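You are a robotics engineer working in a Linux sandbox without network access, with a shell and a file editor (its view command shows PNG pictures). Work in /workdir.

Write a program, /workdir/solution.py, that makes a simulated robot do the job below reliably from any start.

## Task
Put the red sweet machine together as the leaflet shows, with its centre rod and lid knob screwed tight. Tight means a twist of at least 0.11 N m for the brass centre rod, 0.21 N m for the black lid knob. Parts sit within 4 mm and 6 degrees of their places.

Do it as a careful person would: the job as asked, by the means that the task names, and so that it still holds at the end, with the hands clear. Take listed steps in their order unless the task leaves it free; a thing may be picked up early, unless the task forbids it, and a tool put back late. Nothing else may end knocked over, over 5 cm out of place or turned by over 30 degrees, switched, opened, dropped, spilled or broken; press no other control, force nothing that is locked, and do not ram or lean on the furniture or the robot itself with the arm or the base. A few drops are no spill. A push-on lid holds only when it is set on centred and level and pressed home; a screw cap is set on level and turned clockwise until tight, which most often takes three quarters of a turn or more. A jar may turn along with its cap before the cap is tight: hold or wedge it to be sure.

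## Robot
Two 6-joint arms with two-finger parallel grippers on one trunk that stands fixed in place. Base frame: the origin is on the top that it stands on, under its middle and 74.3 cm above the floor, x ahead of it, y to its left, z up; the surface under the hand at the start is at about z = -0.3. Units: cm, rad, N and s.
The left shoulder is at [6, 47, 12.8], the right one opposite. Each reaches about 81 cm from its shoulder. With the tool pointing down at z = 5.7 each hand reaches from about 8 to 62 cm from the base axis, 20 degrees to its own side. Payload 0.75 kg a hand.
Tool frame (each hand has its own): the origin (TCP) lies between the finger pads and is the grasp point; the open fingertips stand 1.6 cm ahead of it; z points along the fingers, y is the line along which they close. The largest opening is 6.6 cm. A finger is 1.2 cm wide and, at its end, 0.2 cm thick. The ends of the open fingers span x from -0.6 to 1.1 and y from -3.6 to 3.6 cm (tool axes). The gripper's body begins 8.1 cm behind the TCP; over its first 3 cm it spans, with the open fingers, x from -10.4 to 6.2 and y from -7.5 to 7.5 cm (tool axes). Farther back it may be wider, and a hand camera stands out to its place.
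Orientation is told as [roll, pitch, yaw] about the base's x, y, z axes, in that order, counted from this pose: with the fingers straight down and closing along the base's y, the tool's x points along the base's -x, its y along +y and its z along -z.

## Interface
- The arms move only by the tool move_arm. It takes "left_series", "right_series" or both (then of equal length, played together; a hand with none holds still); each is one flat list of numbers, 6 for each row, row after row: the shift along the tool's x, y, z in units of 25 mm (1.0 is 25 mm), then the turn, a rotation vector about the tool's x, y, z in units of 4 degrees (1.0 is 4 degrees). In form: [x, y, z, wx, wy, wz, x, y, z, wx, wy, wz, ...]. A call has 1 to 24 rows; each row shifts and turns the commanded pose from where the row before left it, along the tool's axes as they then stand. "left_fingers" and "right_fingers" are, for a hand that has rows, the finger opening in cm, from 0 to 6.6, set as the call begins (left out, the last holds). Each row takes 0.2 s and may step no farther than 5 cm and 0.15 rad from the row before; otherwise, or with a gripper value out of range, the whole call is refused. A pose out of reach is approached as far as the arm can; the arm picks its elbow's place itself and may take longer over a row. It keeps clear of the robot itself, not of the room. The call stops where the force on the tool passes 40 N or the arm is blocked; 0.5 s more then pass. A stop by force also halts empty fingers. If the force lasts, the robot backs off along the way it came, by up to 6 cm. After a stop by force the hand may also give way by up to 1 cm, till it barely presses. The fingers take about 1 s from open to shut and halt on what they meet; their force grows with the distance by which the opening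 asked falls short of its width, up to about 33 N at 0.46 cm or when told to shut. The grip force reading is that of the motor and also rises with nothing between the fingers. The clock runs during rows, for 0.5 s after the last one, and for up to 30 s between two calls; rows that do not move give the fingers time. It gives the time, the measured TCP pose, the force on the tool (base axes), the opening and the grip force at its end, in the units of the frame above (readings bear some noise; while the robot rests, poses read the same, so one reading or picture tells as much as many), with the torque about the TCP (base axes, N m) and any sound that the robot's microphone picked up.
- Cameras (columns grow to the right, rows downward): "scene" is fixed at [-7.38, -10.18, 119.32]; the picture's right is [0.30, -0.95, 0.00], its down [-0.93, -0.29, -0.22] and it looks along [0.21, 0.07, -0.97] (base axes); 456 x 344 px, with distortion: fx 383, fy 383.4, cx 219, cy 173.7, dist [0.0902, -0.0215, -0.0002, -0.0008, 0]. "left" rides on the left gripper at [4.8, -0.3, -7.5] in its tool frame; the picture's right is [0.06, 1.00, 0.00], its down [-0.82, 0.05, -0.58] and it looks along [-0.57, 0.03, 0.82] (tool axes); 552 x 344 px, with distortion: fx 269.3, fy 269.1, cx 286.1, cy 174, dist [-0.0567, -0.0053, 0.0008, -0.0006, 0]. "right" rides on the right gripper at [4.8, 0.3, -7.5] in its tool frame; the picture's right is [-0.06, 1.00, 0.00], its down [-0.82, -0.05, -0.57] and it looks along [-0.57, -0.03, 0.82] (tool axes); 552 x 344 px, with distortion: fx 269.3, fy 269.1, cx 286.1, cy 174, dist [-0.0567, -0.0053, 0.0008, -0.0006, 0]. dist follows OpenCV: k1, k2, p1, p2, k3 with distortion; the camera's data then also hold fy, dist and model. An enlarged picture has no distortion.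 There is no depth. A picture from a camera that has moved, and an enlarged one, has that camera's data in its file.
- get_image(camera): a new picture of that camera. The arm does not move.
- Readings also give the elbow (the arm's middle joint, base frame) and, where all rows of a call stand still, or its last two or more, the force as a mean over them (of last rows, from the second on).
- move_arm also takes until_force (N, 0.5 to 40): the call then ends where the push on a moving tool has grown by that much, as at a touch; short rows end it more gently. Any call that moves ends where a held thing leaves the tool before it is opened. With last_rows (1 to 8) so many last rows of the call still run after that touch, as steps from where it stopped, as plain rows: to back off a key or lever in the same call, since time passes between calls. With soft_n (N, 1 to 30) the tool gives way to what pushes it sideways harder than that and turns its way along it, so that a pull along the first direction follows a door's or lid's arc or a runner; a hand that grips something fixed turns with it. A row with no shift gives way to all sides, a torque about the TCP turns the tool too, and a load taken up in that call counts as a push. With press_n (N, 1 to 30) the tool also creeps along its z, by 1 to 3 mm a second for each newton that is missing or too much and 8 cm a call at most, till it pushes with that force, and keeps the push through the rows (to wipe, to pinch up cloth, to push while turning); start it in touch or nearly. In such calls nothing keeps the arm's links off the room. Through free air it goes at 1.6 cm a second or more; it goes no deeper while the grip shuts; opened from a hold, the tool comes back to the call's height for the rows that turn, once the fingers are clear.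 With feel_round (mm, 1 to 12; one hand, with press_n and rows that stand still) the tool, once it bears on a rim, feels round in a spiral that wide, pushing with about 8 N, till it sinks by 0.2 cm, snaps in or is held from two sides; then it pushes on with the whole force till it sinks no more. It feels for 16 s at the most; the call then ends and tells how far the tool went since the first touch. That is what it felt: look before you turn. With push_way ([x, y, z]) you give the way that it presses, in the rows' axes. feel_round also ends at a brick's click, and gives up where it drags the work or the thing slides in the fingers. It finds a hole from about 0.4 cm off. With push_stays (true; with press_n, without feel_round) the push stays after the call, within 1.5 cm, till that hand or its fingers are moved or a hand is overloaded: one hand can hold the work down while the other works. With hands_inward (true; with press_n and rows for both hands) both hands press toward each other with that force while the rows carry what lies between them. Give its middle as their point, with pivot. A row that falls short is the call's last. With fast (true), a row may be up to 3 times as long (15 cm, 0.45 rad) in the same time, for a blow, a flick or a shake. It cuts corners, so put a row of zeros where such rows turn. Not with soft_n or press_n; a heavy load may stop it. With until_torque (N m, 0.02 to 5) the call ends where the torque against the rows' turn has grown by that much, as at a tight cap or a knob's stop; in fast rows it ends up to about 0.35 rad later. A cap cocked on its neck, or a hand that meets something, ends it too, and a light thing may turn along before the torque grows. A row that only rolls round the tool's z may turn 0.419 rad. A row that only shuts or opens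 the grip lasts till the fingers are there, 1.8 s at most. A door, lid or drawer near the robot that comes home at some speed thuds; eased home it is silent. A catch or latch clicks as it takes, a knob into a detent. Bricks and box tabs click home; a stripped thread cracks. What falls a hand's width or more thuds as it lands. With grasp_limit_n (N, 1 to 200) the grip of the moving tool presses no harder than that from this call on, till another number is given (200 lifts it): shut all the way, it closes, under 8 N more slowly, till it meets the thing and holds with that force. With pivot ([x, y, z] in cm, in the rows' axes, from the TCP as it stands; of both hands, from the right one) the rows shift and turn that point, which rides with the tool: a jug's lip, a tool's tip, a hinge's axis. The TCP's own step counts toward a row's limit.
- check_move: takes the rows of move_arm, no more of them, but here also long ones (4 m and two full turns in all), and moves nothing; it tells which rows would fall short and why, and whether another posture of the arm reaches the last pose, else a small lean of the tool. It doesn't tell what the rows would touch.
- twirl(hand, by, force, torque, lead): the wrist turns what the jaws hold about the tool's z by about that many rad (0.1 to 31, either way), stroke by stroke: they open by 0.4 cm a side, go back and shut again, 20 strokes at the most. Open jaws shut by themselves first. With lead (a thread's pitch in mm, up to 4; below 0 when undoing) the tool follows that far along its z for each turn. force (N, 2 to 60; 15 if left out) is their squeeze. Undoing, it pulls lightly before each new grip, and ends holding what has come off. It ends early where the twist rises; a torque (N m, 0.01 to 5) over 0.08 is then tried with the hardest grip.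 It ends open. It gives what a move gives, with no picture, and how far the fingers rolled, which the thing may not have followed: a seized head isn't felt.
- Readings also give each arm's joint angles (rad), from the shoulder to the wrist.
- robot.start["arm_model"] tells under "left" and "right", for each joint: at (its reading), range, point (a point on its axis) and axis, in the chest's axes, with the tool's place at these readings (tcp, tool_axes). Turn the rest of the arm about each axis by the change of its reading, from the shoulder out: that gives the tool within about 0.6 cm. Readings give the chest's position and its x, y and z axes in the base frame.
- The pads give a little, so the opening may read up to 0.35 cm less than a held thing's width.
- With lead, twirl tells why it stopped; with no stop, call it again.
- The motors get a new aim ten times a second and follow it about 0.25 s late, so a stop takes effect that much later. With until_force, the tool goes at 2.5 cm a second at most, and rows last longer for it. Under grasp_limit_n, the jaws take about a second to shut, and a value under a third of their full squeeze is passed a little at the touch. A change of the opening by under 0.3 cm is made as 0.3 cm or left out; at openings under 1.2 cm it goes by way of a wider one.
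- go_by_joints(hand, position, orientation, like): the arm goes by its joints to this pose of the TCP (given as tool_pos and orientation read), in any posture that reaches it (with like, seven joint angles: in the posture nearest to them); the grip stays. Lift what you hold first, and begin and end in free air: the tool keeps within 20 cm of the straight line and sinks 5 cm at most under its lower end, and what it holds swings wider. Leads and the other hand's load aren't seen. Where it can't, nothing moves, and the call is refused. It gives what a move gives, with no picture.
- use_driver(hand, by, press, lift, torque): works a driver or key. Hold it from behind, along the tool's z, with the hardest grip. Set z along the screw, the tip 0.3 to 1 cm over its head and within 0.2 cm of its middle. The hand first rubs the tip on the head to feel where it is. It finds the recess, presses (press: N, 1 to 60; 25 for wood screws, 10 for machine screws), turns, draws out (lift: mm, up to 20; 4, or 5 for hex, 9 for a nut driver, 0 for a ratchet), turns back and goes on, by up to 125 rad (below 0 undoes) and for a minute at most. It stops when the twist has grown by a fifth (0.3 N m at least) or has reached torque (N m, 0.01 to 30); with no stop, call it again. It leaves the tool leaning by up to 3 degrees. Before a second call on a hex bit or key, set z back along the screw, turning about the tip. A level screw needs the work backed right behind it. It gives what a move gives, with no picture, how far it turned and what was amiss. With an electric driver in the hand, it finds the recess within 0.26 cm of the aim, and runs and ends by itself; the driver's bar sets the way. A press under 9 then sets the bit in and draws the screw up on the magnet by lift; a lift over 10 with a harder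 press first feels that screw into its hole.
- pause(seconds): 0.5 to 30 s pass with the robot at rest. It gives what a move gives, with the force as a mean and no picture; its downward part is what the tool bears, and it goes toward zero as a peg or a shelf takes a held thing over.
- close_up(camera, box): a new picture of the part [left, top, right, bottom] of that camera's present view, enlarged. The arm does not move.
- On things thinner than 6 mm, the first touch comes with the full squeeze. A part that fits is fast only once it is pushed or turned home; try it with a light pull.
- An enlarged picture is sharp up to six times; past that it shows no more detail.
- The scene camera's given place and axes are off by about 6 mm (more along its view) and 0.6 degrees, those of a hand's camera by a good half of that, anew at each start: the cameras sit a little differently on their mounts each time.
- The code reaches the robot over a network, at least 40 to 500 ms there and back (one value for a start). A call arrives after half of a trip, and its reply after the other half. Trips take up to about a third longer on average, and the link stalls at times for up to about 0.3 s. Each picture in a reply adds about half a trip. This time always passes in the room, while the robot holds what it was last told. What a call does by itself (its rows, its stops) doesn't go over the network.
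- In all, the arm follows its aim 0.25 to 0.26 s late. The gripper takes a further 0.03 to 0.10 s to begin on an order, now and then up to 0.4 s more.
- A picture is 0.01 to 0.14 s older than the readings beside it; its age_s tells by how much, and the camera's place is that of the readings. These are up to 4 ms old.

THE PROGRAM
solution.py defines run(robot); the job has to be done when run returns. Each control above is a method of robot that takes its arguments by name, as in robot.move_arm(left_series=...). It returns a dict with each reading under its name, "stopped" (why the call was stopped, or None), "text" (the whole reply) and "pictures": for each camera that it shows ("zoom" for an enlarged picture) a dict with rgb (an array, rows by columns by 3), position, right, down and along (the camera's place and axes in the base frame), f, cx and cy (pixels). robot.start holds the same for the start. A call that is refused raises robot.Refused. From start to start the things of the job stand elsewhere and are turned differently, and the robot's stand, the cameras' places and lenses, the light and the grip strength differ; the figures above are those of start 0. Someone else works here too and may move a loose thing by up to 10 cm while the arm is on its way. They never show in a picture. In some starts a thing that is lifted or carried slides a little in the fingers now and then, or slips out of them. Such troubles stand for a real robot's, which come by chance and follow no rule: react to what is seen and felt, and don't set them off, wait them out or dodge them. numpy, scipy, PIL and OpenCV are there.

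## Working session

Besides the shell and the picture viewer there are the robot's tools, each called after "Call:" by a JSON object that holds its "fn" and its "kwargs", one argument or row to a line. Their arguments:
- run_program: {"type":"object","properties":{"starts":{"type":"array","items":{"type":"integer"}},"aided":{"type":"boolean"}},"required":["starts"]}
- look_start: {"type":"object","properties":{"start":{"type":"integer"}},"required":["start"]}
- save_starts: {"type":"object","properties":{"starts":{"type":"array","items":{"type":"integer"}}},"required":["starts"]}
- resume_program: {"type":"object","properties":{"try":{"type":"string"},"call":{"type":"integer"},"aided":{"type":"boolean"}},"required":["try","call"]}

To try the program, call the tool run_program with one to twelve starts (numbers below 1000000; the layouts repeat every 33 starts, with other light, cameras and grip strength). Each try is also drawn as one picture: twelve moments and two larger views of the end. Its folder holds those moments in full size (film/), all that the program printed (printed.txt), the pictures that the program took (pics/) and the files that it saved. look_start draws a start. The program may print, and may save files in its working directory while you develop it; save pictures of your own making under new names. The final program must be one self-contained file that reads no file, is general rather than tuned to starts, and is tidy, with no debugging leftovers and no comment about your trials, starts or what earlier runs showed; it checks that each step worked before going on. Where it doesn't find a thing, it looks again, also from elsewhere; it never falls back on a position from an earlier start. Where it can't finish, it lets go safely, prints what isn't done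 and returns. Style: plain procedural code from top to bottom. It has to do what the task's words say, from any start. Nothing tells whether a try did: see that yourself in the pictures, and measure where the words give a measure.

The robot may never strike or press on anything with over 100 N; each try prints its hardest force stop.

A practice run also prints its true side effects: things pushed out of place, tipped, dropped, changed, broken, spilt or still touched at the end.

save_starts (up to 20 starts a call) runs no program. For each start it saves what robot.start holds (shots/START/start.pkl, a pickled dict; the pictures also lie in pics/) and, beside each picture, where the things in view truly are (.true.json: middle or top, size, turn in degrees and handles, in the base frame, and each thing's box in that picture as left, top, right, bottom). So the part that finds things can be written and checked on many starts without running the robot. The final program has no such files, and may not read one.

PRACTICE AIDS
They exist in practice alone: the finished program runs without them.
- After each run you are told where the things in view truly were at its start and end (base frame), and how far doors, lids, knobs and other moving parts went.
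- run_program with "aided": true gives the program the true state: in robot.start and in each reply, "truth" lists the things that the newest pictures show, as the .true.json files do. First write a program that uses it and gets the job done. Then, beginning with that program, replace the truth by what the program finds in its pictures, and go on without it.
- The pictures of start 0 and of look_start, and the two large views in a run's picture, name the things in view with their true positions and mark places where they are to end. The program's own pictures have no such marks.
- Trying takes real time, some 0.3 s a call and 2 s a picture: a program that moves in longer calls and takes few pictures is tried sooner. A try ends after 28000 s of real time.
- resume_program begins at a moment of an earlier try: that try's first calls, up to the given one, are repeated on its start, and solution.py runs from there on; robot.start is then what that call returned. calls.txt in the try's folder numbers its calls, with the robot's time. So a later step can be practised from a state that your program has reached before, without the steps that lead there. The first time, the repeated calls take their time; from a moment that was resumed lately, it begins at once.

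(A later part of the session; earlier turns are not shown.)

```bash
cd /workdir/dev; cat s4_vision.py
```

```text
# ---------------------------------------------------------------- pictures, and fitting shapes to their edges

def camera_pose(picture):
    axes = np.array([picture["right"], picture["down"], picture["along"]]).T
    return frame(picture["position"], Rotation.from_matrix(axes).as_matrix())


def lens_of(picture):
    return dict(focal=np.array([picture["f"], picture.get("fy", picture["f"])]), centre=np.array([picture["cx"], picture["cy"]]),
                dist=np.array(picture.get("dist", np.zeros(5)), float), size=np.array(picture["rgb"].shape[1::-1]))


def sight(camera, q=None):
    """A camera's lens, its pose and the arms that may block it, now or with its arm in posture q."""
    balls = [arm_balls(hand, q, OPEN) if hand == camera and q is not None else arm_balls(hand) for hand in HANDS]
    centres, radii = np.vstack([b[0] for b in balls]), np.concatenate([b[1] for b in balls])
    pose = SCENE["pose"] if camera == "scene" else tool(camera, q) @ ARM[camera]["eye"]
    beyond = np.linalg.norm(centres - pose[:3, 3], axis=1) > radii + 1.5
    lens = SCENE["lens"] if camera == "scene" else ARM[camera]["lens"]
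    return dict(lens, camera=camera, pose=pose, blocks=(apply(inv(pose), centres[beyond]), radii[beyond] + 0.2))


def make_view(camera, picture):
    tone = cv2.GaussianBlur(16 * np.sqrt(picture["rgb"].astype(np.float32) + 4), (0, 0), 0.8)
    return dict(sight(camera), **lens_of(picture), tone=tone)


def project(view, points):
    local = apply(inv(view["pose"]), points)
    flat = local[..., :2] / np.maximum(local[..., 2:], 1e-3)
    if view["dist"].any():
        k1, k2, p1, p2, _ = view["dist"]
        square = np.minimum((flat ** 2).sum(-1, keepdims=True), 2.5)
        flat = flat * (1 + k1 * square + k2 * square ** 2 + 2 * np.clip(flat, -2, 2) @ [[p2], [p1]]) + square * (p2, p1)
    return flat * view["focal"] + view["centre"]


def photograph(robot, camera, points=None, margin=1.0):
    """A picture, enlarged on these points if any are given."""
    if points is None:
        return make_view(camera, take_readings(robot.get_image(camera=camera))["pictures"][camera])
    whole = sight(camera)
    pixels = project(whole, points)
    inside = in_picture(whole, pixels)
    if not inside.any():
        return photograph(robot, camera)
    rim = margin * whole["focal"] / np.linalg.norm(points[inside] - whole["pose"][:3, 3], axis=1).mean()
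    low, high = pixels[inside].min(0) - rim, pixels[inside].max(0) + rim
    half = np.maximum((high - low) / 2, whole["size"] / 12)
    corners = np.clip([(low + high) / 2 - half, (low + high) / 2 + half], 0, whole["size"])
    reply = robot.close_up(camera=camera, box=[int(value) for value in corners.ravel()])
    return make_view(camera, take_readings(reply)["pictures"]["zoom"])


def in_picture(view, pixels):
    return ((pixels > 3) & (pixels < view["size"] - 4)).all(-1)


def stroke(a, b, pitch=0.5, radius=0.0):
    """Edge samples along a line: rows of point, direction and the signed radius of a rod whose contour is meant."""
    a, b = np.array(a, float), np.array(b, float)
    count = int(np.linalg.norm(b - a) / pitch) + 2
    points = a + (b - a) * (np.arange(count)[:, None] + 0.75) / (count + 0.5)
    return np.hstack([points, np.tile(np.r_[unit(b - a), radius], (count, 1))])


def contours(a, b, radius):
    return np.vstack([stroke(a, b, 0.4, side * radius) for side in (-1, 1)])


def outline(corners, z, pitch=0.5):
    return np.vstack([stroke((*corners[i - 1], z), (*corners[i], z), pitch) for i in range(len(corners))])


def rectangle(half_x, half_y, z, x=0.0, y=0.0, pitch=0.5):
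    return outline([(x + i * half_x, y + j * half_y) for i, j in CORNERS], z, pitch)


def uprights(corners, bottom, top, pitch=0.5):
    return np.vstack([stroke((x, y, bottom), (x, y, top), pitch) for x, y in corners])


def cage(half_x, half_y, bottom, top, pitch=0.5):
    return np.vstack([rectangle(half_x, half_y, bottom, pitch=pitch), rectangle(half_x, half_y, top, pitch=pitch),
                      uprights(np.multiply(CORNERS, (half_x, half_y)), bottom, top, pitch)])


def ring(radius, z, x=0.0, y=0.0):
    a = circle(int(16 + 10 * radius))
    return np.c_[x + radius * np.cos(a), y + radius * np.sin(a), z + 0 * a, -np.sin(a), np.cos(a), 0 * a, 0 * a]


def moved_edges(T, edges):
    return np.hstack([apply(T, edges[:, :3]), edges[:, 3:6] @ T[:3, :3].T, edges[:, 6:]])


def all_round(edges, count):
    return np.vstack([moved_edges(turn(z=angle), edges) for angle in circle(count)])


POST_PROFILE = [apply(turn(z=angle), (x, y, 0))[:2] for angle in circle(4)
                for x, y in ((0.8, -0.25), (0.4, -0.25), (0.4, 0.25), (0.8, 0.25), (0.8, 0.8))]
YELLOW_BAR_TOPS = (0.8, PANE_HEIGHT - 0.2)
EDGES = {
    "body": [rectangle(6.7, 6.7, DECK, pitch=0.8), rectangle(3.9, 3.9, DECK, pitch=0.7), ring(0.3, SPINDLE_TOP),
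             all_round(rectangle(0.83, 0.83, DECK, SOCKET, SOCKET), 4), uprights(np.multiply(CORNERS, 6.7), 2, DECK, 1)],
    "front": [rectangle(7.8, 9.5, z, y=-1.7, pitch=1) for z in (0, 1.2)]
             + [rectangle(3, 2, 3, y=-8.8), uprights([(-3.6, -7.9), (3.6, -7.9)], 5, 9.45)],
    "coin plate": [cage(2.95, 0.29, 0, 5.5, 0.4)],
    "wheel": [ring(3.75, 1), ring(3.75, 0), ring(1.19, 2.4), ring(0.55, 2.4), all_round(ring(1, 1, 2.5), 3)],
    "stirrer": [ring(1.19, 1.4), ring(0.55, 1.4), ring(1.19, 0), all_round(contours((1.2, 0, 0.25), (3.3, 0, 0.25), 0.26), 4)],
    "rod": [ring(1.08, 0), ring(1.08, 1.5), ring(0.98, 5.5), ring(0.98, 8.3), ring(0.3, 12)],
    "post": [outline(POST_PROFILE, POST_LENGTH), outline(POST_PROFILE, 0), uprights(np.multiply(CORNERS, 0.8), 0, POST_LENGTH),
             all_round(uprights([(0.8, -0.25), (0.8, 0.25)], 0, POST_LENGTH, 1), 4)],
    "pane": [cage(4.75, 0.15, 0, PANE_HEIGHT)] + [cage(4.15, 0.16, top - 0.6, top) for top in YELLOW_BAR_TOPS],
    "lid": [cage(6.6, 6.6, 0, 1.2, 0.7), ring(1.8, 2.8), ring(0.68, 2.8)],
    "knob": [ring(1.56, 1.75), ring(1.56, 0.05)],
    "post rack": [cage(6, 10, 0, 2, 1)],
    "pane rack": [cage(6.2, 10, 0, 2.6, 1)],
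    "leaflet": [moved_edges(shift(0, -2.2, 13.4) @ turn(x=np.pi / 3), rectangle(21, 15.1, 0, pitch=1.5))],
}
EDGES = {kind: np.vstack(edges + [contours((x, y, z - half), (x, y, z + half), radius)
                                  for x, y, z, radius, _, half, is_round in SHAPE[kind] if is_round])
         for kind, edges in EDGES.items()}


def hidden_by(kind, T, points, eye, grow):
    """Which points a shape, grown by that much, hides from the eye."""
    solids, back = SHAPE[kind], inv(T)
    origin = apply(back, eye) - solids[:, :3]
    ray = ((points - eye) @ back[:3, :3].T)[:, None] + 1e-9
    half = solids[:, 3:6] + grow
    first, second = (-half - origin) / ray, (half - origin) / ray
    enter, leave = np.minimum(first, second).max(2), np.maximum(first, second).min(2)
    a, b = (ray[..., :2] ** 2).sum(2), (ray[..., :2] * origin[:, :2]).sum(2)
    spread = np.sqrt(np.maximum(b * b - a * ((origin[:, :2] ** 2).sum(1) - half[:, 0] ** 2), 0))
    enter = np.where(solids[:, 6], np.maximum(enter, (-b - spread) / a), enter)
    leave = np.where(solids[:, 6], np.minimum(leave, (-b + spread) / a), leave)
    return (np.maximum(enter, 0) < np.minimum(leave, 1)).any(1)


def in_sight(view, points, ignore=()):
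    """Which points lie in the picture with no arm or opaque thing in front of them."""
    seen = in_picture(view, project(view, points))
    local = apply(inv(view["pose"]), points[seen])
    centres, radii = view["blocks"]
    along = unit(local) @ centres.T
    near = (centres ** 2).sum(1) - along ** 2 < radii ** 2
    seen[seen] = ~(near & (along > 0) & (along < np.linalg.norm(local, axis=1)[:, None] + 0.2)).any(1)
    eye = view["pose"][:3, 3]
    rays = unit(points[seen] - eye)
    for name, thing in THING.items() if len(rays) else ():
        kind = thing["kind"]
        if name not in ignore and kind not in ("pane", "clutter") and thing["pose"] is not None:
            T, (middle, radius) = pose_of(name), BOUNDS[kind]
            way = apply(T, middle) - eye
            if way @ way - max((rays @ way).max(), 0) ** 2 < radius ** 2:
                seen[seen] = ~hidden_by(kind, T, points[seen], eye, 0.05)
    return seen


def facing_edges(kind, T, eye):
    """The edges and contours of a shape at pose T that the shape itself doesn't hide from the eye."""
    edges = moved_edges(T, EDGES[kind])
    points, ways, radii = edges[:, :3], edges[:, 3:6], edges[:, 6:]
    side = np.cross(ways, eye - points)
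    distance = np.linalg.norm(side, axis=1, keepdims=True)
    across = distance[:, 0] > np.maximum(0.14 * np.linalg.norm(eye - points, axis=1), np.abs(radii[:, 0]))
    sine = np.clip(radii / (distance + 1e-9), -1, 1)
    points += radii * (np.sqrt(1 - sine ** 2) * unit(side) + sine * np.cross(unit(side), ways))
    seen_through = (kind == "pane") & np.isin(EDGES[kind][:, 2], YELLOW_BAR_TOPS)  # a bar's outline is its far upper edge
    return edges[across & (hidden_by(kind, T, points, eye, -0.01) == seen_through)]


def visible_edges(view, name, T):
    """Points, pixels and picture normals of the edges of a thing at pose T that this view shows."""
    edges = facing_edges(kind_of(name), T, view["pose"][:3, 3])
    edges = edges[in_sight(view, edges[:, :3], (name,))]
    pixels = project(view, edges[:, :3])
    along = unit(project(view, edges[:, :3] + 0.01 * edges[:, 3:6]) - pixels)
    return edges[:, :3], pixels, along[:, ::-1] * (-1, 1)


def pixels_per_cm(view, point):
    return view["focal"][0] / np.maximum(apply(inv(view["pose"]), point)[..., 2], 3)


def nearest_edges(view, pixels, normals, span):
    """Along each normal: the offset of the likeliest edge within span pixels, and whether there is one."""
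    offsets = np.arange(-span - 1, span + 1.01, 0.5)
    grid = (pixels[:, None] + normals[:, None] * offsets[:, None]).astype(np.float32)
    profile = cv2.remap(view["tone"], grid[..., 0], grid[..., 1], cv2.INTER_LINEAR, borderMode=cv2.BORDER_REPLICATE)
    slope = np.linalg.norm(profile[:, 2:] - profile[:, :-2], axis=2)
    before, here, after, offsets = slope[:, :-2], slope[:, 1:-1], slope[:, 2:], offsets[2:-2]
    merit = np.minimum(here, 10 + 0.1 * here) * np.exp(-0.85 * (offsets / span) ** 2)
    merit *= (here >= before) & (here > after) & (here > 3)
    best = (np.arange(len(pixels)), merit.argmax(1))
    fine = (after - before)[best] / np.maximum((2 * here - before - after)[best], 1e-6)
    return offsets[best[1]] + 0.25 * np.clip(fine, -1, 1), merit[best] > 0


def refine(name, T, views, spread, about=None, span=0.4):
    """Fit a thing's pose to the edges in the views.

    spread: how far it may plausibly shift and turn, in the frame about (by default level, at its middle).
    Returns the pose, the share and the number of its visible edge samples that fit, and the fit's information matrix.
    """
    centre = apply(T, middle_of(kind_of(name)))
    about = frame(centre) if about is None else about
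    prior = np.diag(1 / np.maximum(spread, 1e-5) ** 2)
    change, start = np.zeros(6), inv(about) @ T
    for width in span * np.array([1, 0.7, 0.45, 0.3, 0.2, 0.15]):
        rows, misses, scales, total = [np.zeros((0, 6))], [[]], [[]], 0
        for view in views:
            points, pixels, normals = visible_edges(view, name, T)
            if len(points):
                search = max(width * pixels_per_cm(view, centre), 2.5)
                offsets, found = nearest_edges(view, pixels, normals, search)
                local = apply(inv(view["pose"]), points)
                pull = np.c_[normals, -(normals * local[:, :2]).sum(1) / local[:, 2]] * view["focal"][0] / local[:, 2:]
                pull = pull @ (inv(about) @ view["pose"])[:3, :3].T
                rows.append(np.c_[pull, np.cross(apply(inv(about), points) - change[:3], pull)][found])
                misses.append(offsets[found])
                scales.append(np.full(found.sum(), max(search / 4, 0.02 * pixels_per_cm(view, centre))))
                total += len(points)
        rows, misses, scales = np.vstack(rows), np.concatenate(misses), np.concatenate(scales)
        step = np.zeros(6)
        for blur in (2, 1.5, 1, 1, 1):
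            weights = 0.3 / ((blur * scales) ** 2 + (misses - rows @ step) ** 2)
            information = rows.T @ (rows * weights[:, None])
            step = np.linalg.solve(information + prior, rows.T @ (weights * misses) - prior @ change)
        change += step
        T = about @ twist(change) @ start
    count = int((np.abs(misses - rows @ step) < 1.6 * scales).sum())
    return dict(pose=T, share=count / max(total, 1), count=count, information=information)


def refine_around(name, T, views, spread, about=None):
    """Refine from T and from a little aside of it, since a fit may cling to a neighbouring edge."""
    starts = [T] + [shift(0.22 * np.cos(angle), 0.22 * np.sin(angle)) @ T for angle in circle(5)]
    fits = [refine(name, start, views, spread, about, 0.25) for start in starts]
    return max(fits, key=lambda fit: fit["share"] + 0.05 * (fit is fits[0]))


def edge_maps(view, radius):
    """For eight directions: how clearly, in per cent, an edge passes within radius pixels, less the clutter around."""
    radius = min((1, 2, 3, 4, 6, 8, 12), key=lambda step: abs(step - radius))
    if ("maps", radius) not in view:
        tone = view["tone"] if radius < 3 else cv2.GaussianBlur(view["tone"], (0, 0), 1.0)
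        dx, dy = cv2.Sobel(tone, -1, 1, 0, scale=1 / 8), cv2.Sobel(tone, -1, 0, 1, scale=1 / 8)
        slopes = [np.linalg.norm(dx * float(np.cos(a)) + dy * float(np.sin(a)), axis=2) for a in circle(16)[:8]]
        disc = cv2.getStructuringElement(cv2.MORPH_ELLIPSE, (2 * radius - 1,) * 2)
        maps = []
        for i in range(8):
            clear = np.maximum(slopes[i] - slopes[i - 4] - 0.7, 0)
            near = cv2.GaussianBlur(cv2.dilate(clear / (clear + 3), disc), (0, 0), 0.5 * radius)
            maps.append(near - 0.7 * cv2.blur(near, (8 * radius + 5,) * 2))
        view["maps", radius] = np.round(100 * np.array(maps)).astype(np.int8)
    return view["maps", radius]


def match(name, poses, shifts, views, pitch):
    """Of these poses, each tried with all shifts: the one whose edges the views show best, and its score."""
    best = (-1, poses[0])
    squares = (shifts ** 2).sum(1)
    for T in poses:
        score, count = np.zeros(len(shifts)), 0.2 * len(views) * len(EDGES[kind_of(name)])
        for view in views:
            points, _, normals = visible_edges(view, name, T)
            if len(points):
                maps = edge_maps(view, 0.5 * pitch * pixels_per_cm(view, points.mean(0)))
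                ways = np.round(np.arctan2(normals[:, 1], normals[:, 0]) * 8 / np.pi).astype(int) % 8
                pixels = np.clip(project(view, points + shifts[:, None]) + 0.5, 0, view["size"] - 1).astype(int)
                score += (maps[ways, pixels[..., 1], pixels[..., 0]] * in_picture(view, pixels)).sum(1)
                count += len(points)
        score *= (1 - 0.2 * squares / (squares.max() + 0.1)) / (100 * count)
        if score.max() > best[0]:
            best = (score.max(), frame(shifts[score.argmax()]) @ T)
    return best


def fit_resting(name, poses, views):
    """Fit a thing that rests within a centimetre of one of these poses."""
    lean = 0.04 if kind_of(name) in ("post", "pane", "coin plate") else 0.004
    T = match(name, poses, lattice(1.05, 1.05, 0, 0.15), views, 0.25)[1]
    return refine(name, T, views, (0.5, 0.5, 0.1, lean, lean, 0.1), span=0.3)


def fit_one_view(name, T, view):
    """Let a fitted pose take up the small errors of one view."""
    return refine_around(name, T, [view], (0.15, 0.15, 0.05, 0.004, 0.004, 0.01))


def viewpoints(hand, target, distances, count=1500):
    """Postures in which the hand's camera has the target in the part of its picture that the fingers leave free."""
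    eye, found = ARM[hand]["eye"], []
    for _ in range(count):
        yaw, tilt, roll, right, down = DICE.uniform((-np.pi, -1.3, -0.4, -0.5, -0.38), (np.pi, 0.4, 0.4, 0.5, -0.1))
        T = turn(z=yaw) @ turn(y=tilt) @ turn(x=roll) @ DOWN
        way = (T @ eye)[:3, :3] @ unit(np.array([right, down, 1])) * DICE.uniform(*distances)
        q = reach(hand, frame(target - way - (T @ eye)[:3, 3]) @ T, 0.05)
        if q is not None and q[2] > 0.6 and q[4] > 0.4 and abs(q[3]) < 1.7 and wrist_radius(q) > 11:
            found.append((q, -way))
    return found


def from_new_side(views, points, steepness):
    """A preference for near viewpoints of that steepness that see the points from another side than these views do."""
    sides = [unit(view["pose"][:3, 3] - points.mean(0)) for view in views]
    return lambda way: (2 * abs(unit(way)[2] - steepness) + np.linalg.norm(way) / 30
                        + sum(2.5 * max(0, unit(way) @ side - 0.4) for side in sides))


def go_and_see(robot, hand, points, distances, preference, ignore=()):
    """Bring the hand's camera to where it sees the points. preference rates the vector from them to the camera."""
    def blocked(q):
        if clearance(hand, q, OPEN) < 3:
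            return np.inf
        return 4 * (1 - in_sight(sight(hand, q), points[::len(points) // 60 + 1], ignore).mean())

    options = [(preference(way) + 0.08 * np.abs(q - ARM[hand]["q"]).max(), q)
               for q, way in viewpoints(hand, points.mean(0), distances)]
    for _ in range(5):
        best = cheapest(options, blocked)
        stops = best and route(hand, best[1])
        if stops or not best:
            break
        options = [option for option in options if np.abs(option[1] - best[1])[:3].max() > 0.3]
    if not stops:
        raise Trouble(f"the {hand} camera finds no place to look from")
    travel(robot, hand, best[1], stops)
    if ARM[hand]["width"] < OPEN - 0.4:
        set_fingers(robot, hand, OPEN, 1)
```

```bash
cd /workdir/dev; cat s6_find.py s8_screw.py s9_main.py
```

```text
# ---------------------------------------------------------------- finding things on the table

TABLE = (np.array([26, -4, 0]), 32, 56)  # an area: its middle and half sizes
RACKS = {"post": [shift(x, y, 0.6) for x in (-3.5, 3.5) for y in (-7.2, -0.5, 0.5, 7.2)],  # seats, for either turn of the rack
         "pane": [shift(0, y, 0.6) for y in (-7.7, -2.7, 2.7, 7.7)]}
LARGEST_FIRST = ("leaflet", "post rack", "post", "pane rack", "pane", "lid", "wheel", "rod", "coin plate", "stirrer", "knob")


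def survey(robot, area, count):
    """Pictures from high above, count from each free hand, that show an area from several sides."""
    spots = lattice(*area[1:], 0, 3) + area[0] + (0, 0, 1)
    views, need = [], np.ones(len(spots))

    def shown(view):
        way = view["pose"][:3, 3] - spots
        return in_sight(view, spots) * np.clip((70 - np.linalg.norm(way, axis=1)) / 30, 0, 1) * (unit(way)[:, 2] > 0.5)

    def gain(option):
        _, view, share = option
        own_side = np.clip(0.6 + spots[:, 1] / SHOULDER[view["camera"]][1, 3], 0.2, 1)
        return share @ (need * own_side) * min([1] + [apart(view["pose"], old["pose"])[0] / 15 for old in views])

    for hand in [hand for hand in HANDS if not ARM[hand]["held"]]:
        park(robot, OTHER[hand])
        postures = [q for spot in DICE.choice(spots, 80) for q, way in viewpoints(hand, spot, (32, 48), 50)
                    if unit(way)[2] > 0.6 and clearance(hand, q) > 4]
        options = [(q, view, shown(view)) for q in postures for view in [sight(hand, q)]]
        for _ in range(count if options else 0):
            travel(robot, hand, max(options, key=gain)[0])
            views.append(photograph(robot, hand, spots, 5))
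            need *= 1 - 0.55 * shown(views[-1])
    return views


def red_heaps(views):
    """The two spots of the table over which the views show the most red, in a bulk like the body's."""
    spots = lattice(*TABLE[1:], 0, 1.5) + TABLE[0]
    bulk = np.array([(4.5 * np.cos(angle), 4.5 * np.sin(angle), z) for angle in circle(5) for z in (2, 6, 10)])
    points = (spots[:, None] + bulk).reshape(-1, 3)
    seen, red = np.zeros((2, len(points)))
    for view in views:
        shown = in_sight(view, points)
        columns, rows = project(view, points[shown]).astype(int).T
        colours = view["tone"][rows, columns]
        red[shown] += np.clip((colours[:, 0] / colours[:, 1:].max(1) - 1.2) / 0.15, 0, 1)
        seen += shown
    score = red.reshape(len(spots), -1).sum(1) / (seen.reshape(len(spots), -1).sum(1) + 8)
    first = spots[score > 0.9 * score.max() - 1e-9]
    first = first[np.linalg.norm(first - spots[score.argmax()], axis=1) < 6].mean(0)
    return first, spots[np.argmax(score * (np.linalg.norm(spots - first, axis=1) > 15))]


def busy_blocks(views, area, fringe):
    """The middles of the 5 cm squares of an area that lie within fringe of where nearly all views show edges of no known thing."""
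    spots = lattice(*area[1:], 0, 1) + area[0] + (0, 0, 0.8)
    seen, busy = np.zeros((2, len(spots)))
    for view in views:
        shown = in_sight(view, spots)
        columns, rows = project(view, spots[shown]).astype(int).T
        rough = np.linalg.norm(cv2.morphologyEx(view["tone"], cv2.MORPH_GRADIENT, np.ones((3, 3))), axis=2)
        plain = np.uint8(rough < max(11, 3 * np.median(np.r_[0, rough[rows, columns]])))
        busy[shown] += cv2.distanceTransform(plain, cv2.DIST_L2, 3)[rows, columns] < 0.9 * pixels_per_cm(view, spots[shown])
        seen += shown
    busy = np.uint8((busy > 0.7 * seen) & (free_space(spots, ("clutter",)) > 0.7))
    cores = cv2.erode(busy.reshape(2 * area[2] + 1, -1), np.ones((3, 3)), borderValue=0)
    return 5 * np.unique(np.round(spots[cv2.dilate(cores, np.ones((2 * fringe + 1,) * 2)).ravel() > 0] / 5), axis=0)


def radius_of(kind, T):
    """How far a shape at pose T reaches out sideways from its middle."""
    return np.linalg.norm((apply(T, SKIN[kind]) - apply(T, middle_of(kind)))[:, :2], axis=1).max()


def stances(kind, rest, pitch):
    """A resting pose, centred on the origin and turned in steps that shift its rim by pitch."""
    step = pitch / radius_of(kind, rest)
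    alike = 1 if rest[2, 2] < 0.99 else SEAT[kind][2] if kind in SEAT else 2
    yaws = np.arange(-0.6, 0.6, step) - np.pi / 2 if kind == "leaflet" else np.arange(0, 2 * np.pi / alike, step)
    return [turn(z=yaw) @ frame(apply(rest, middle_of(kind)) * (-1, -1, 0)) @ rest for yaw in yaws]


def table_guesses(name, views, area, rests):
    """(score, pose) of the best match in each part of the area that may hold the thing."""
    kind, found = kind_of(name), []
    pitch, fringe = (1.0, 3) if BOUNDS[kind][1] > 8 else (0.5, 0)
    poses = [T for rest in rests for T in stances(kind, rest, 1.8 * pitch)]
    for block in lattice(10, 30, 0, 5) + (62, 0, 0) if kind == "leaflet" else busy_blocks(views, area, fringe):
        spots = lattice(3, 3, 0, pitch) + block + (0, 0, 1.1)
        spots = spots[free_space(spots, ("clutter",)) > 1]
        if len(spots):
            clearest = sorted(views, key=lambda view: -in_sight(view, spots).sum() * pixels_per_cm(view, block))[:5]
            found.append(match(name, [frame(block) @ T for T in poses], (spots - block) * (1, 1, 0), clearest, 1.3 * pitch))
    return found


def vacant(kind, seats):
    """The seats that no part of this kind is known to fill."""
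    filled = [pose_of(name) for name, thing in THING.items() if thing["kind"] == kind and thing["pose"] is not None]
    return [T for T in seats if all(apart(T, other)[0] > 2 for other in filled)]


def seat_guesses(name, views, seats):
    return [(match(name, [T], lattice(0.8, 0.8, 0, 0.4), views, 0.7)[0], T) for T in vacant(kind_of(name), seats)]


def likeliest(kind, found, count):
    """The best of these (score, pose) that lie apart from each other."""
    kept = []
    for score, T in sorted(found, key=lambda guess: -guess[0]):
        if all(np.linalg.norm(apply(T, middle_of(kind)) - apply(other, middle_of(kind))) > 0.9 + 2 * (kind not in RACKS) for _, other in kept):
            kept.append((score, T))
    return kept[:count]


def match_toppled(name, T, views, pitch):
    """(score, pose) for a toppled part within a few pitches of the pose T, however it has rolled."""
    middle = frame(middle_of(kind_of(name)))
    poses = [T @ middle @ turn(*lean) @ turn(z=roll / 4) @ inv(middle) for lean in lattice(2, 2, 0, 1) * pitch / 6 for roll in circle(6)]
    return match(name, poses, pitch * lattice(2, 2, 5, 1) @ T[:3, :3].T, views, 1.6 * pitch)


def toppled_guesses(name, views, last):
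    """(score, pose) for a tall part that has toppled from its last pose, whatever it now leans or lies on."""
    kind = kind_of(name)
    found = [match(name, [frame((*last[:2, 3], 1.5), rot(lean)) @ turn(z=yaw_of(last))], lattice(3.6, 3.6, 1.2, 0.6), views, 0.9)
             for lean in lattice(1.8, 1.8, 0, 0.15) if np.linalg.norm(lean) < 1.85]
    found = [(score, T) for score, T in found if np.percentile(free_space(apply(T, SKIN[kind]), ("clutter",)), 25) > 0]
    return [match_toppled(name, T, views, 0.3) for _, T in likeliest(kind, found, 3)]


def guesses(name, views, area):
    """Yields (score, pose) for where a thing may be: where it last was or below that, in its rack, toppled, and on the table."""
    def filling(T):
        scores = [score for score, _ in seat_guesses(content + " 1", views, [T @ seat for seat in RACKS[content]])]
        return sum(sorted(scores)[-4:]) / 4

    kind, last = kind_of(name), THING[name].get("last")
    rack, content = THING.get(kind + " rack", {}).get("pose"), kind.removesuffix(" rack")
    if last is not None:
        goals = [pose_of("body") @ nearest_goal(kind, place, last) for place in places(kind)] if kind in SEAT else []
        yield from seat_guesses(name, views, [last] + [T for T in goals if np.hypot(*(T - last)[:2, 3]) < 2])
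    if rack is not None:
        yield from likeliest(kind, seat_guesses(name, views, [rack @ seat for seat in RACKS[kind]]), 3)
    if kind in TALL:
        lasts = vacant(kind, [thing["last"] for thing in THING.values() if thing["kind"] == kind and thing.get("last") is not None])
        yield from likeliest(kind, [guess for T in lasts for guess in toppled_guesses(name, views, T)], 2)
    if last is not None or kind not in RACKS:
        found = table_guesses(name, views, area, RESTING[kind][:1] if last is None else RESTING[kind])
        if content != kind:
            found = [(score + filling(T), T) for score, T in likeliest(kind, found, 10)]
        yield from likeliest(kind, found, 3)


def confirm(robot, name, T):
    """Look closely, from two sides, whether a thing is near the pose T. If so, note where it is."""
    kind = kind_of(name)
    points, middle = apply(T, SKIN[kind]), frame(apply(T, middle_of(kind)))
    hand, views = free_hand(middle[:3, 3]), []
    park(robot, OTHER[hand])
    for _ in range(2):
        go_and_see(robot, hand, points, (22, 36 + BOUNDS[kind][1]), from_new_side(views, points, 0.8))
        views.append(photograph(robot, hand, points, 2))
    if kind in TALL and T[2, 2] < 0.99:
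        T = match_toppled(name, T, views, 0.2)[1]
    swung = [middle @ turn(z=rim / radius_of(kind, T)) @ inv(middle) @ T for rim in np.linspace(-2.1, 2.1, 15) * (1, 0.2)[kind in RACKS]]
    T = fit_resting(name, swung, views)["pose"]
    fits = [fit_one_view(name, T, view) for view in views]
    if min(fit["share"] for fit in fits) > 0.45 and sum(fit["share"] for fit in fits) > 1.1:
        THING[name].update(pose=T, lost=False)
    return not THING[name]["lost"]


def find_machine(robot):
    mark, views = landmark()[0], []
    for slack in (2, 12, 12, 16, 16):
        hand = free_hand(pose_of("body")[:3, 3] + DICE.uniform(-20, 20, 3))
        park(robot, OTHER[hand])
        go_and_see(robot, hand, deck_points(), (24 + slack / 2, 45), from_new_side(views, deck_points(), 0.8), (mark,))
        views.append(sight(hand))
        if machine_view(robot, hand, mark, slack):
            THING["body"]["lost"] = False
            return
    raise Trouble("the machine can't be found")


def lost_things():
    """Forget where the lost things were, and name them. A rack and its parts are lost together."""
    for kind in RACKS:
        loose = [thing for thing in THING.values() if thing["kind"] in (kind, kind + " rack") and not thing.get("fitted")]
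        if any(thing.get("lost") for thing in loose):
            for thing in loose:
                thing["lost"] = True
    lost = [name for name, thing in THING.items() if thing.get("lost")]
    for name in lost:
        if THING[name]["pose"] is not None:
            THING[name].update(last=pose_of(name), pose=None)
    return lost


def find_lost_things(robot, views=None):
    """Search for lost things: in these views or where they last were, and then all over the table."""
    if THING["body"].get("lost") and SIGHTINGS:
        find_machine(robot)
    area = next(((np.round(points_of(name).mean(0) * (1, 1, 0)), 20, 20) for name, thing in THING.items()
                 if thing.get("lost") and thing["pose"] is not None), TABLE)
    THING["clutter"]["pose"] = np.eye(4)
    for _ in range(3):
        lost = lost_things()
        if lost:
            views = views or survey(robot, area, 7 if area is TABLE else 3)
            lost = [name for name in lost if not any(confirm(robot, name, T) for _, T in guesses(name, views, area))]
            views, area = None, TABLE
    THING["clutter"]["pose"] = None
    if lost:
        raise Trouble(f"the {lost[0]} can't be found")


def find_body(robot):
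    """Find the body by its colour, and calibrate one arm on it. Returns that arm."""
    views = [make_view(camera, picture) for camera, picture in robot.start["pictures"].items()]
    for count in (0, 3, 3):
        for hand in HANDS:
            park(robot, hand)
        views += [photograph(robot, "scene")] + (survey(robot, TABLE, count) if count else [])
        for spot in red_heaps(views):
            THING["body"]["pose"] = frame(spot)
            if calibrate(robot, free_hand(spot)):
                return free_hand(spot)
            THING["body"]["pose"] = None
            SIGHTINGS.clear()
    raise Trouble("the body can't be found")


def find_front(views):
    """The deck looks alike from four sides; the base plate, the rails and the tray tell which is the front."""
    turns = [pose_of("body") @ turn(z=angle) for angle in circle(4)]
    THING["body"]["kind"] = "front"
    scores = [match("body", [T], lattice(0.2, 0.2, 0, 0.2), views, 0.6)[0] for T in turns]
    THING["body"].update(kind="body", pose=turns[np.argmax(scores)])


def calibrate_arms(robot):
    SIGHTINGS.clear()
    THING.update({"room": dict(kind="room", pose=np.eye(4)), "body": dict(kind="body", pose=None),
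                  "clutter": dict(kind="clutter", pose=np.eye(4)), "tall clutter": dict(kind="clutter", pose=shift(58, 0, 13))})
    if not calibrate(robot, OTHER[find_body(robot)]):
        raise Trouble("one of the cameras can't make out the body")
    return True


def find_parts(robot):
    views = survey(robot, TABLE, 7)
    find_front(views)
    for kind in LARGEST_FIRST:
        for name in [f"{kind} {number}" for number in (1, 2, 3, 4)] if kind in RACKS else [kind]:
            THING.setdefault(name, dict(kind=kind, pose=None, lost=True, tried=[], doubts=0))
    find_lost_things(robot, views)
    del THING["tall clutter"]
    return True


# ---------------------------------------------------------------- screwing

PITCH, THREAD_TURN = 0.125, 24.5
TWIST = {"rod": 0.11, "knob": 0.21}  # N m at which each is tight
PRESS = {"rod": 2.5, "knob": 5}  # N that keep the thread engaged and the machine from turning along
WRIST_DRAG = 0.05  # N m that the wrist reads when it turns freely


def stroke_angles(hand, name, grasp):
    """The widest clockwise sweep about the part's axis that the hand can make with this grasp."""
    sweeps, before = [[]], None
    for angle in np.arange(0, -4 * np.pi, -0.1):
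        T = THING[name]["pose"] @ turn(z=angle) @ grasp["pose"]
        q = joints(hand, T)
        fine = strain(hand, [T, shift(z=0.5) @ T]) < 0.8 and squeeze(hand, [shift(z=-0.2) @ T], grasp["opening"], name, 0) < np.inf
        if not fine or before is None or np.abs(q - before).max() > 0.5:
            sweeps.append([])
        if fine:
            sweeps[-1].append(angle)
        before = q
    return np.array(max(sweeps, key=len))


def plan_strokes(name):
    """The hand, the grasp, the sweep and the angle at which to come in and go out."""
    best, least = None, np.inf
    for grasp in sorted({g["tilt"]: g for g in GRASPS[kind_of(name)]}.values(), key=lambda g: abs(g["tilt"])):
        grasp = dict(grasp, pose=shift(z=0.4) @ grasp["pose"])  # the fingers creep down as they press and turn
        for hand in HANDS if abs(grasp["tilt"]) / 20 < least - 0.5 else ():
            angles = stroke_angles(hand, name, grasp)
            doors = [(abs(angle - angles.mean()), angle) for angle in angles
                     if reach(hand, THING[name]["pose"] @ turn(z=angle) @ grasp["pose"] @ shift(z=-grasp["away"])) is not None]
            cost = abs(grasp["tilt"]) / 20 + 30 / max(len(angles), 1)
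            if doors and len(angles) > 6 and cost < least:
                best, least = (hand, grasp, angles, min(doors)[1]), cost
    if best is None:
        raise Trouble(f"no hand can turn the {name}")
    return best


def screw_tight(robot, name):
    """Turn a part clockwise, stroke by stroke, till it holds its twist at once in each new grip."""
    hand, grasp, angles, door = plan_strokes(name)
    thing, needed = THING[name], TWIST[kind_of(name)]
    thing.setdefault("turned", 0.0)

    def at(angle):
        return thing["pose"] @ turn(z=angle) @ grasp["pose"]

    def sweep(start, end):
        path = [joints(hand, at(angle)) for angle in np.linspace(start, end, int(abs(end - start) / 0.11) + 2)]
        if any(q is None for q in path):
            raise Trouble(f"the {name} is out of reach")
        return path

    def resists(torque):
        return torque > needed * (0.5 if thing["turned"] > 0.75 * THREAD_TURN else 1)

    def tighten(angle, finest):
        """One stroke, which ends soon after the part resists. Returns the angle reached and the highest twist."""
        torques = [0]
        while angle > angles[-1] + 0.05 and sum(map(resists, torques)) < 3 and torques[-1] < 1.3 * needed:
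            step = min(np.clip(THREAD_TURN - 3 - thing["turned"], finest, 0.9), angle - angles[-1])
            step = min(step, 0.1) if resists(torques[-1]) else step
            reply = follow(robot, hand, sweep(angle, angle - step), PRESS[kind_of(name)])
            torques.append(reply[hand + "_wrist_torque"][2] - WRIST_DRAG)
            thing["pose"] = thing["pose"] @ shift(z=-PITCH * step / (2 * np.pi) * (thing["turned"] < THREAD_TURN))
            angle, thing["turned"] = angle - step, thing["turned"] + step
            if not grips(hand, grasp):
                return angle, 0
        return angle, max(torques)

    park(robot, OTHER[hand])
    close_in(robot, hand, name, dict(grasp, pose=turn(z=door) @ grasp["pose"]))
    angle, held, limit = door, [], thing["turned"] + 1.6 * THREAD_TURN
    while sum(torque > 1.15 * needed for torque in held[1:]) < 2 and len(held) < 7 and thing["turned"] < limit:
        start = angles[0] if not held or angle < angles[-1] + 1 else angle - 0.15
        follow(robot, hand, sweep(angle, start))
        settle(robot, hand, at(start))
        set_fingers(robot, hand, 0, 5)
        angle, torque = tighten(start, 0.1 if held else 0.2)
        held = held * int(start - angle < 0.85) + [torque] if resists(torque) else []
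        follow(robot, hand, [ARM[hand]["q"]] * 3, **{hand + "_fingers": grasp["opening"]})
    follow(robot, hand, sweep(angle, door))
    glide(robot, hand, at(door) @ shift(z=-grasp["away"]), pace=0.7)
    if len(held) < 3 or max(held) < needed:
        raise Trouble(f"the {name} doesn't get tight")
    print(f"The {name} held a twist of {max(held):.2f} N m.")
    inspect(robot, hand, name, upright(0, 0, 0, SEAT[kind_of(name)][0] - THREAD))
    return True


# ---------------------------------------------------------------- the job

def get_clear(robot, hand):
    """Draw the hand out of a tight spot: upward with a part, backward without."""
    arm, T = ARM[hand], tool(hand)
    if not arm["held"] and "grasp" in arm and arm["width"] < arm["grasp"]["width"] + 0.5:
        follow(robot, hand, [arm["q"]] * 4, **{hand + "_fingers": arm["grasp"]["opening"]})
    for distance in range(14):
        pose = shift(z=distance) @ T if arm["held"] else T @ shift(z=-distance)
        q = joints(hand, pose)
        if q is None:
            break
        if clearance(hand, q) > 0.8:
            if distance:
                glide(robot, hand, pose, pace=0.5)
            break
    park(robot, hand)


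def persist(robot, step, *details):
    """Repeat a step till it is done. After a mishap, get the hands clear and look for what has gone astray."""
    mishap = None
    for _ in range(10):
        try:
            if mishap:
                for hand in HANDS:
                    get_clear(robot, hand)
                find_lost_things(robot)
                mishap = None
            if step(robot, *details):
                return
        except Trouble as trouble:
            print("Trying again:", trouble)
            mishap = trouble
    raise mishap or Trouble("a part gets no nearer to its place")


def let_go(robot):
    for hand, arm in ARM.items():
        try:
            get_clear(robot, hand)
            name = arm["held"]
            if name:
                spots = [THING[name]["home"]] + free_spots(name)
                best = cheapest([(strain(hand, pick_poses(kind_of(name), spot, arm["grasp"])), spot) for spot in spots],
                                lambda spot: pick_room(name, spot, hand, arm["grasp"]))
                if best:
                    set_down(robot, hand, best[1])
        except Trouble as trouble:
            print(f"The {hand} hand isn't clear:", trouble)


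def run(robot):
    wake(robot)
    to_do = list(SEAT)
    try:
        persist(robot, calibrate_arms)
        persist(robot, find_parts)
        while to_do:
            kind = to_do[0]
            for place in sorted(places(kind), key=lambda place: -min(map(cost_of, ways_to_place(kind, place)), default=0)):
                persist(robot, advance, kind, place)
            if kind in TWIST:
                persist(robot, screw_tight, kind)
            to_do.pop(0)
        print("The sweet machine is assembled.")
    except Trouble as trouble:
        print(f"Stopped because {trouble}. Not done: {', '.join(to_do)}.")
    let_go(robot)
```

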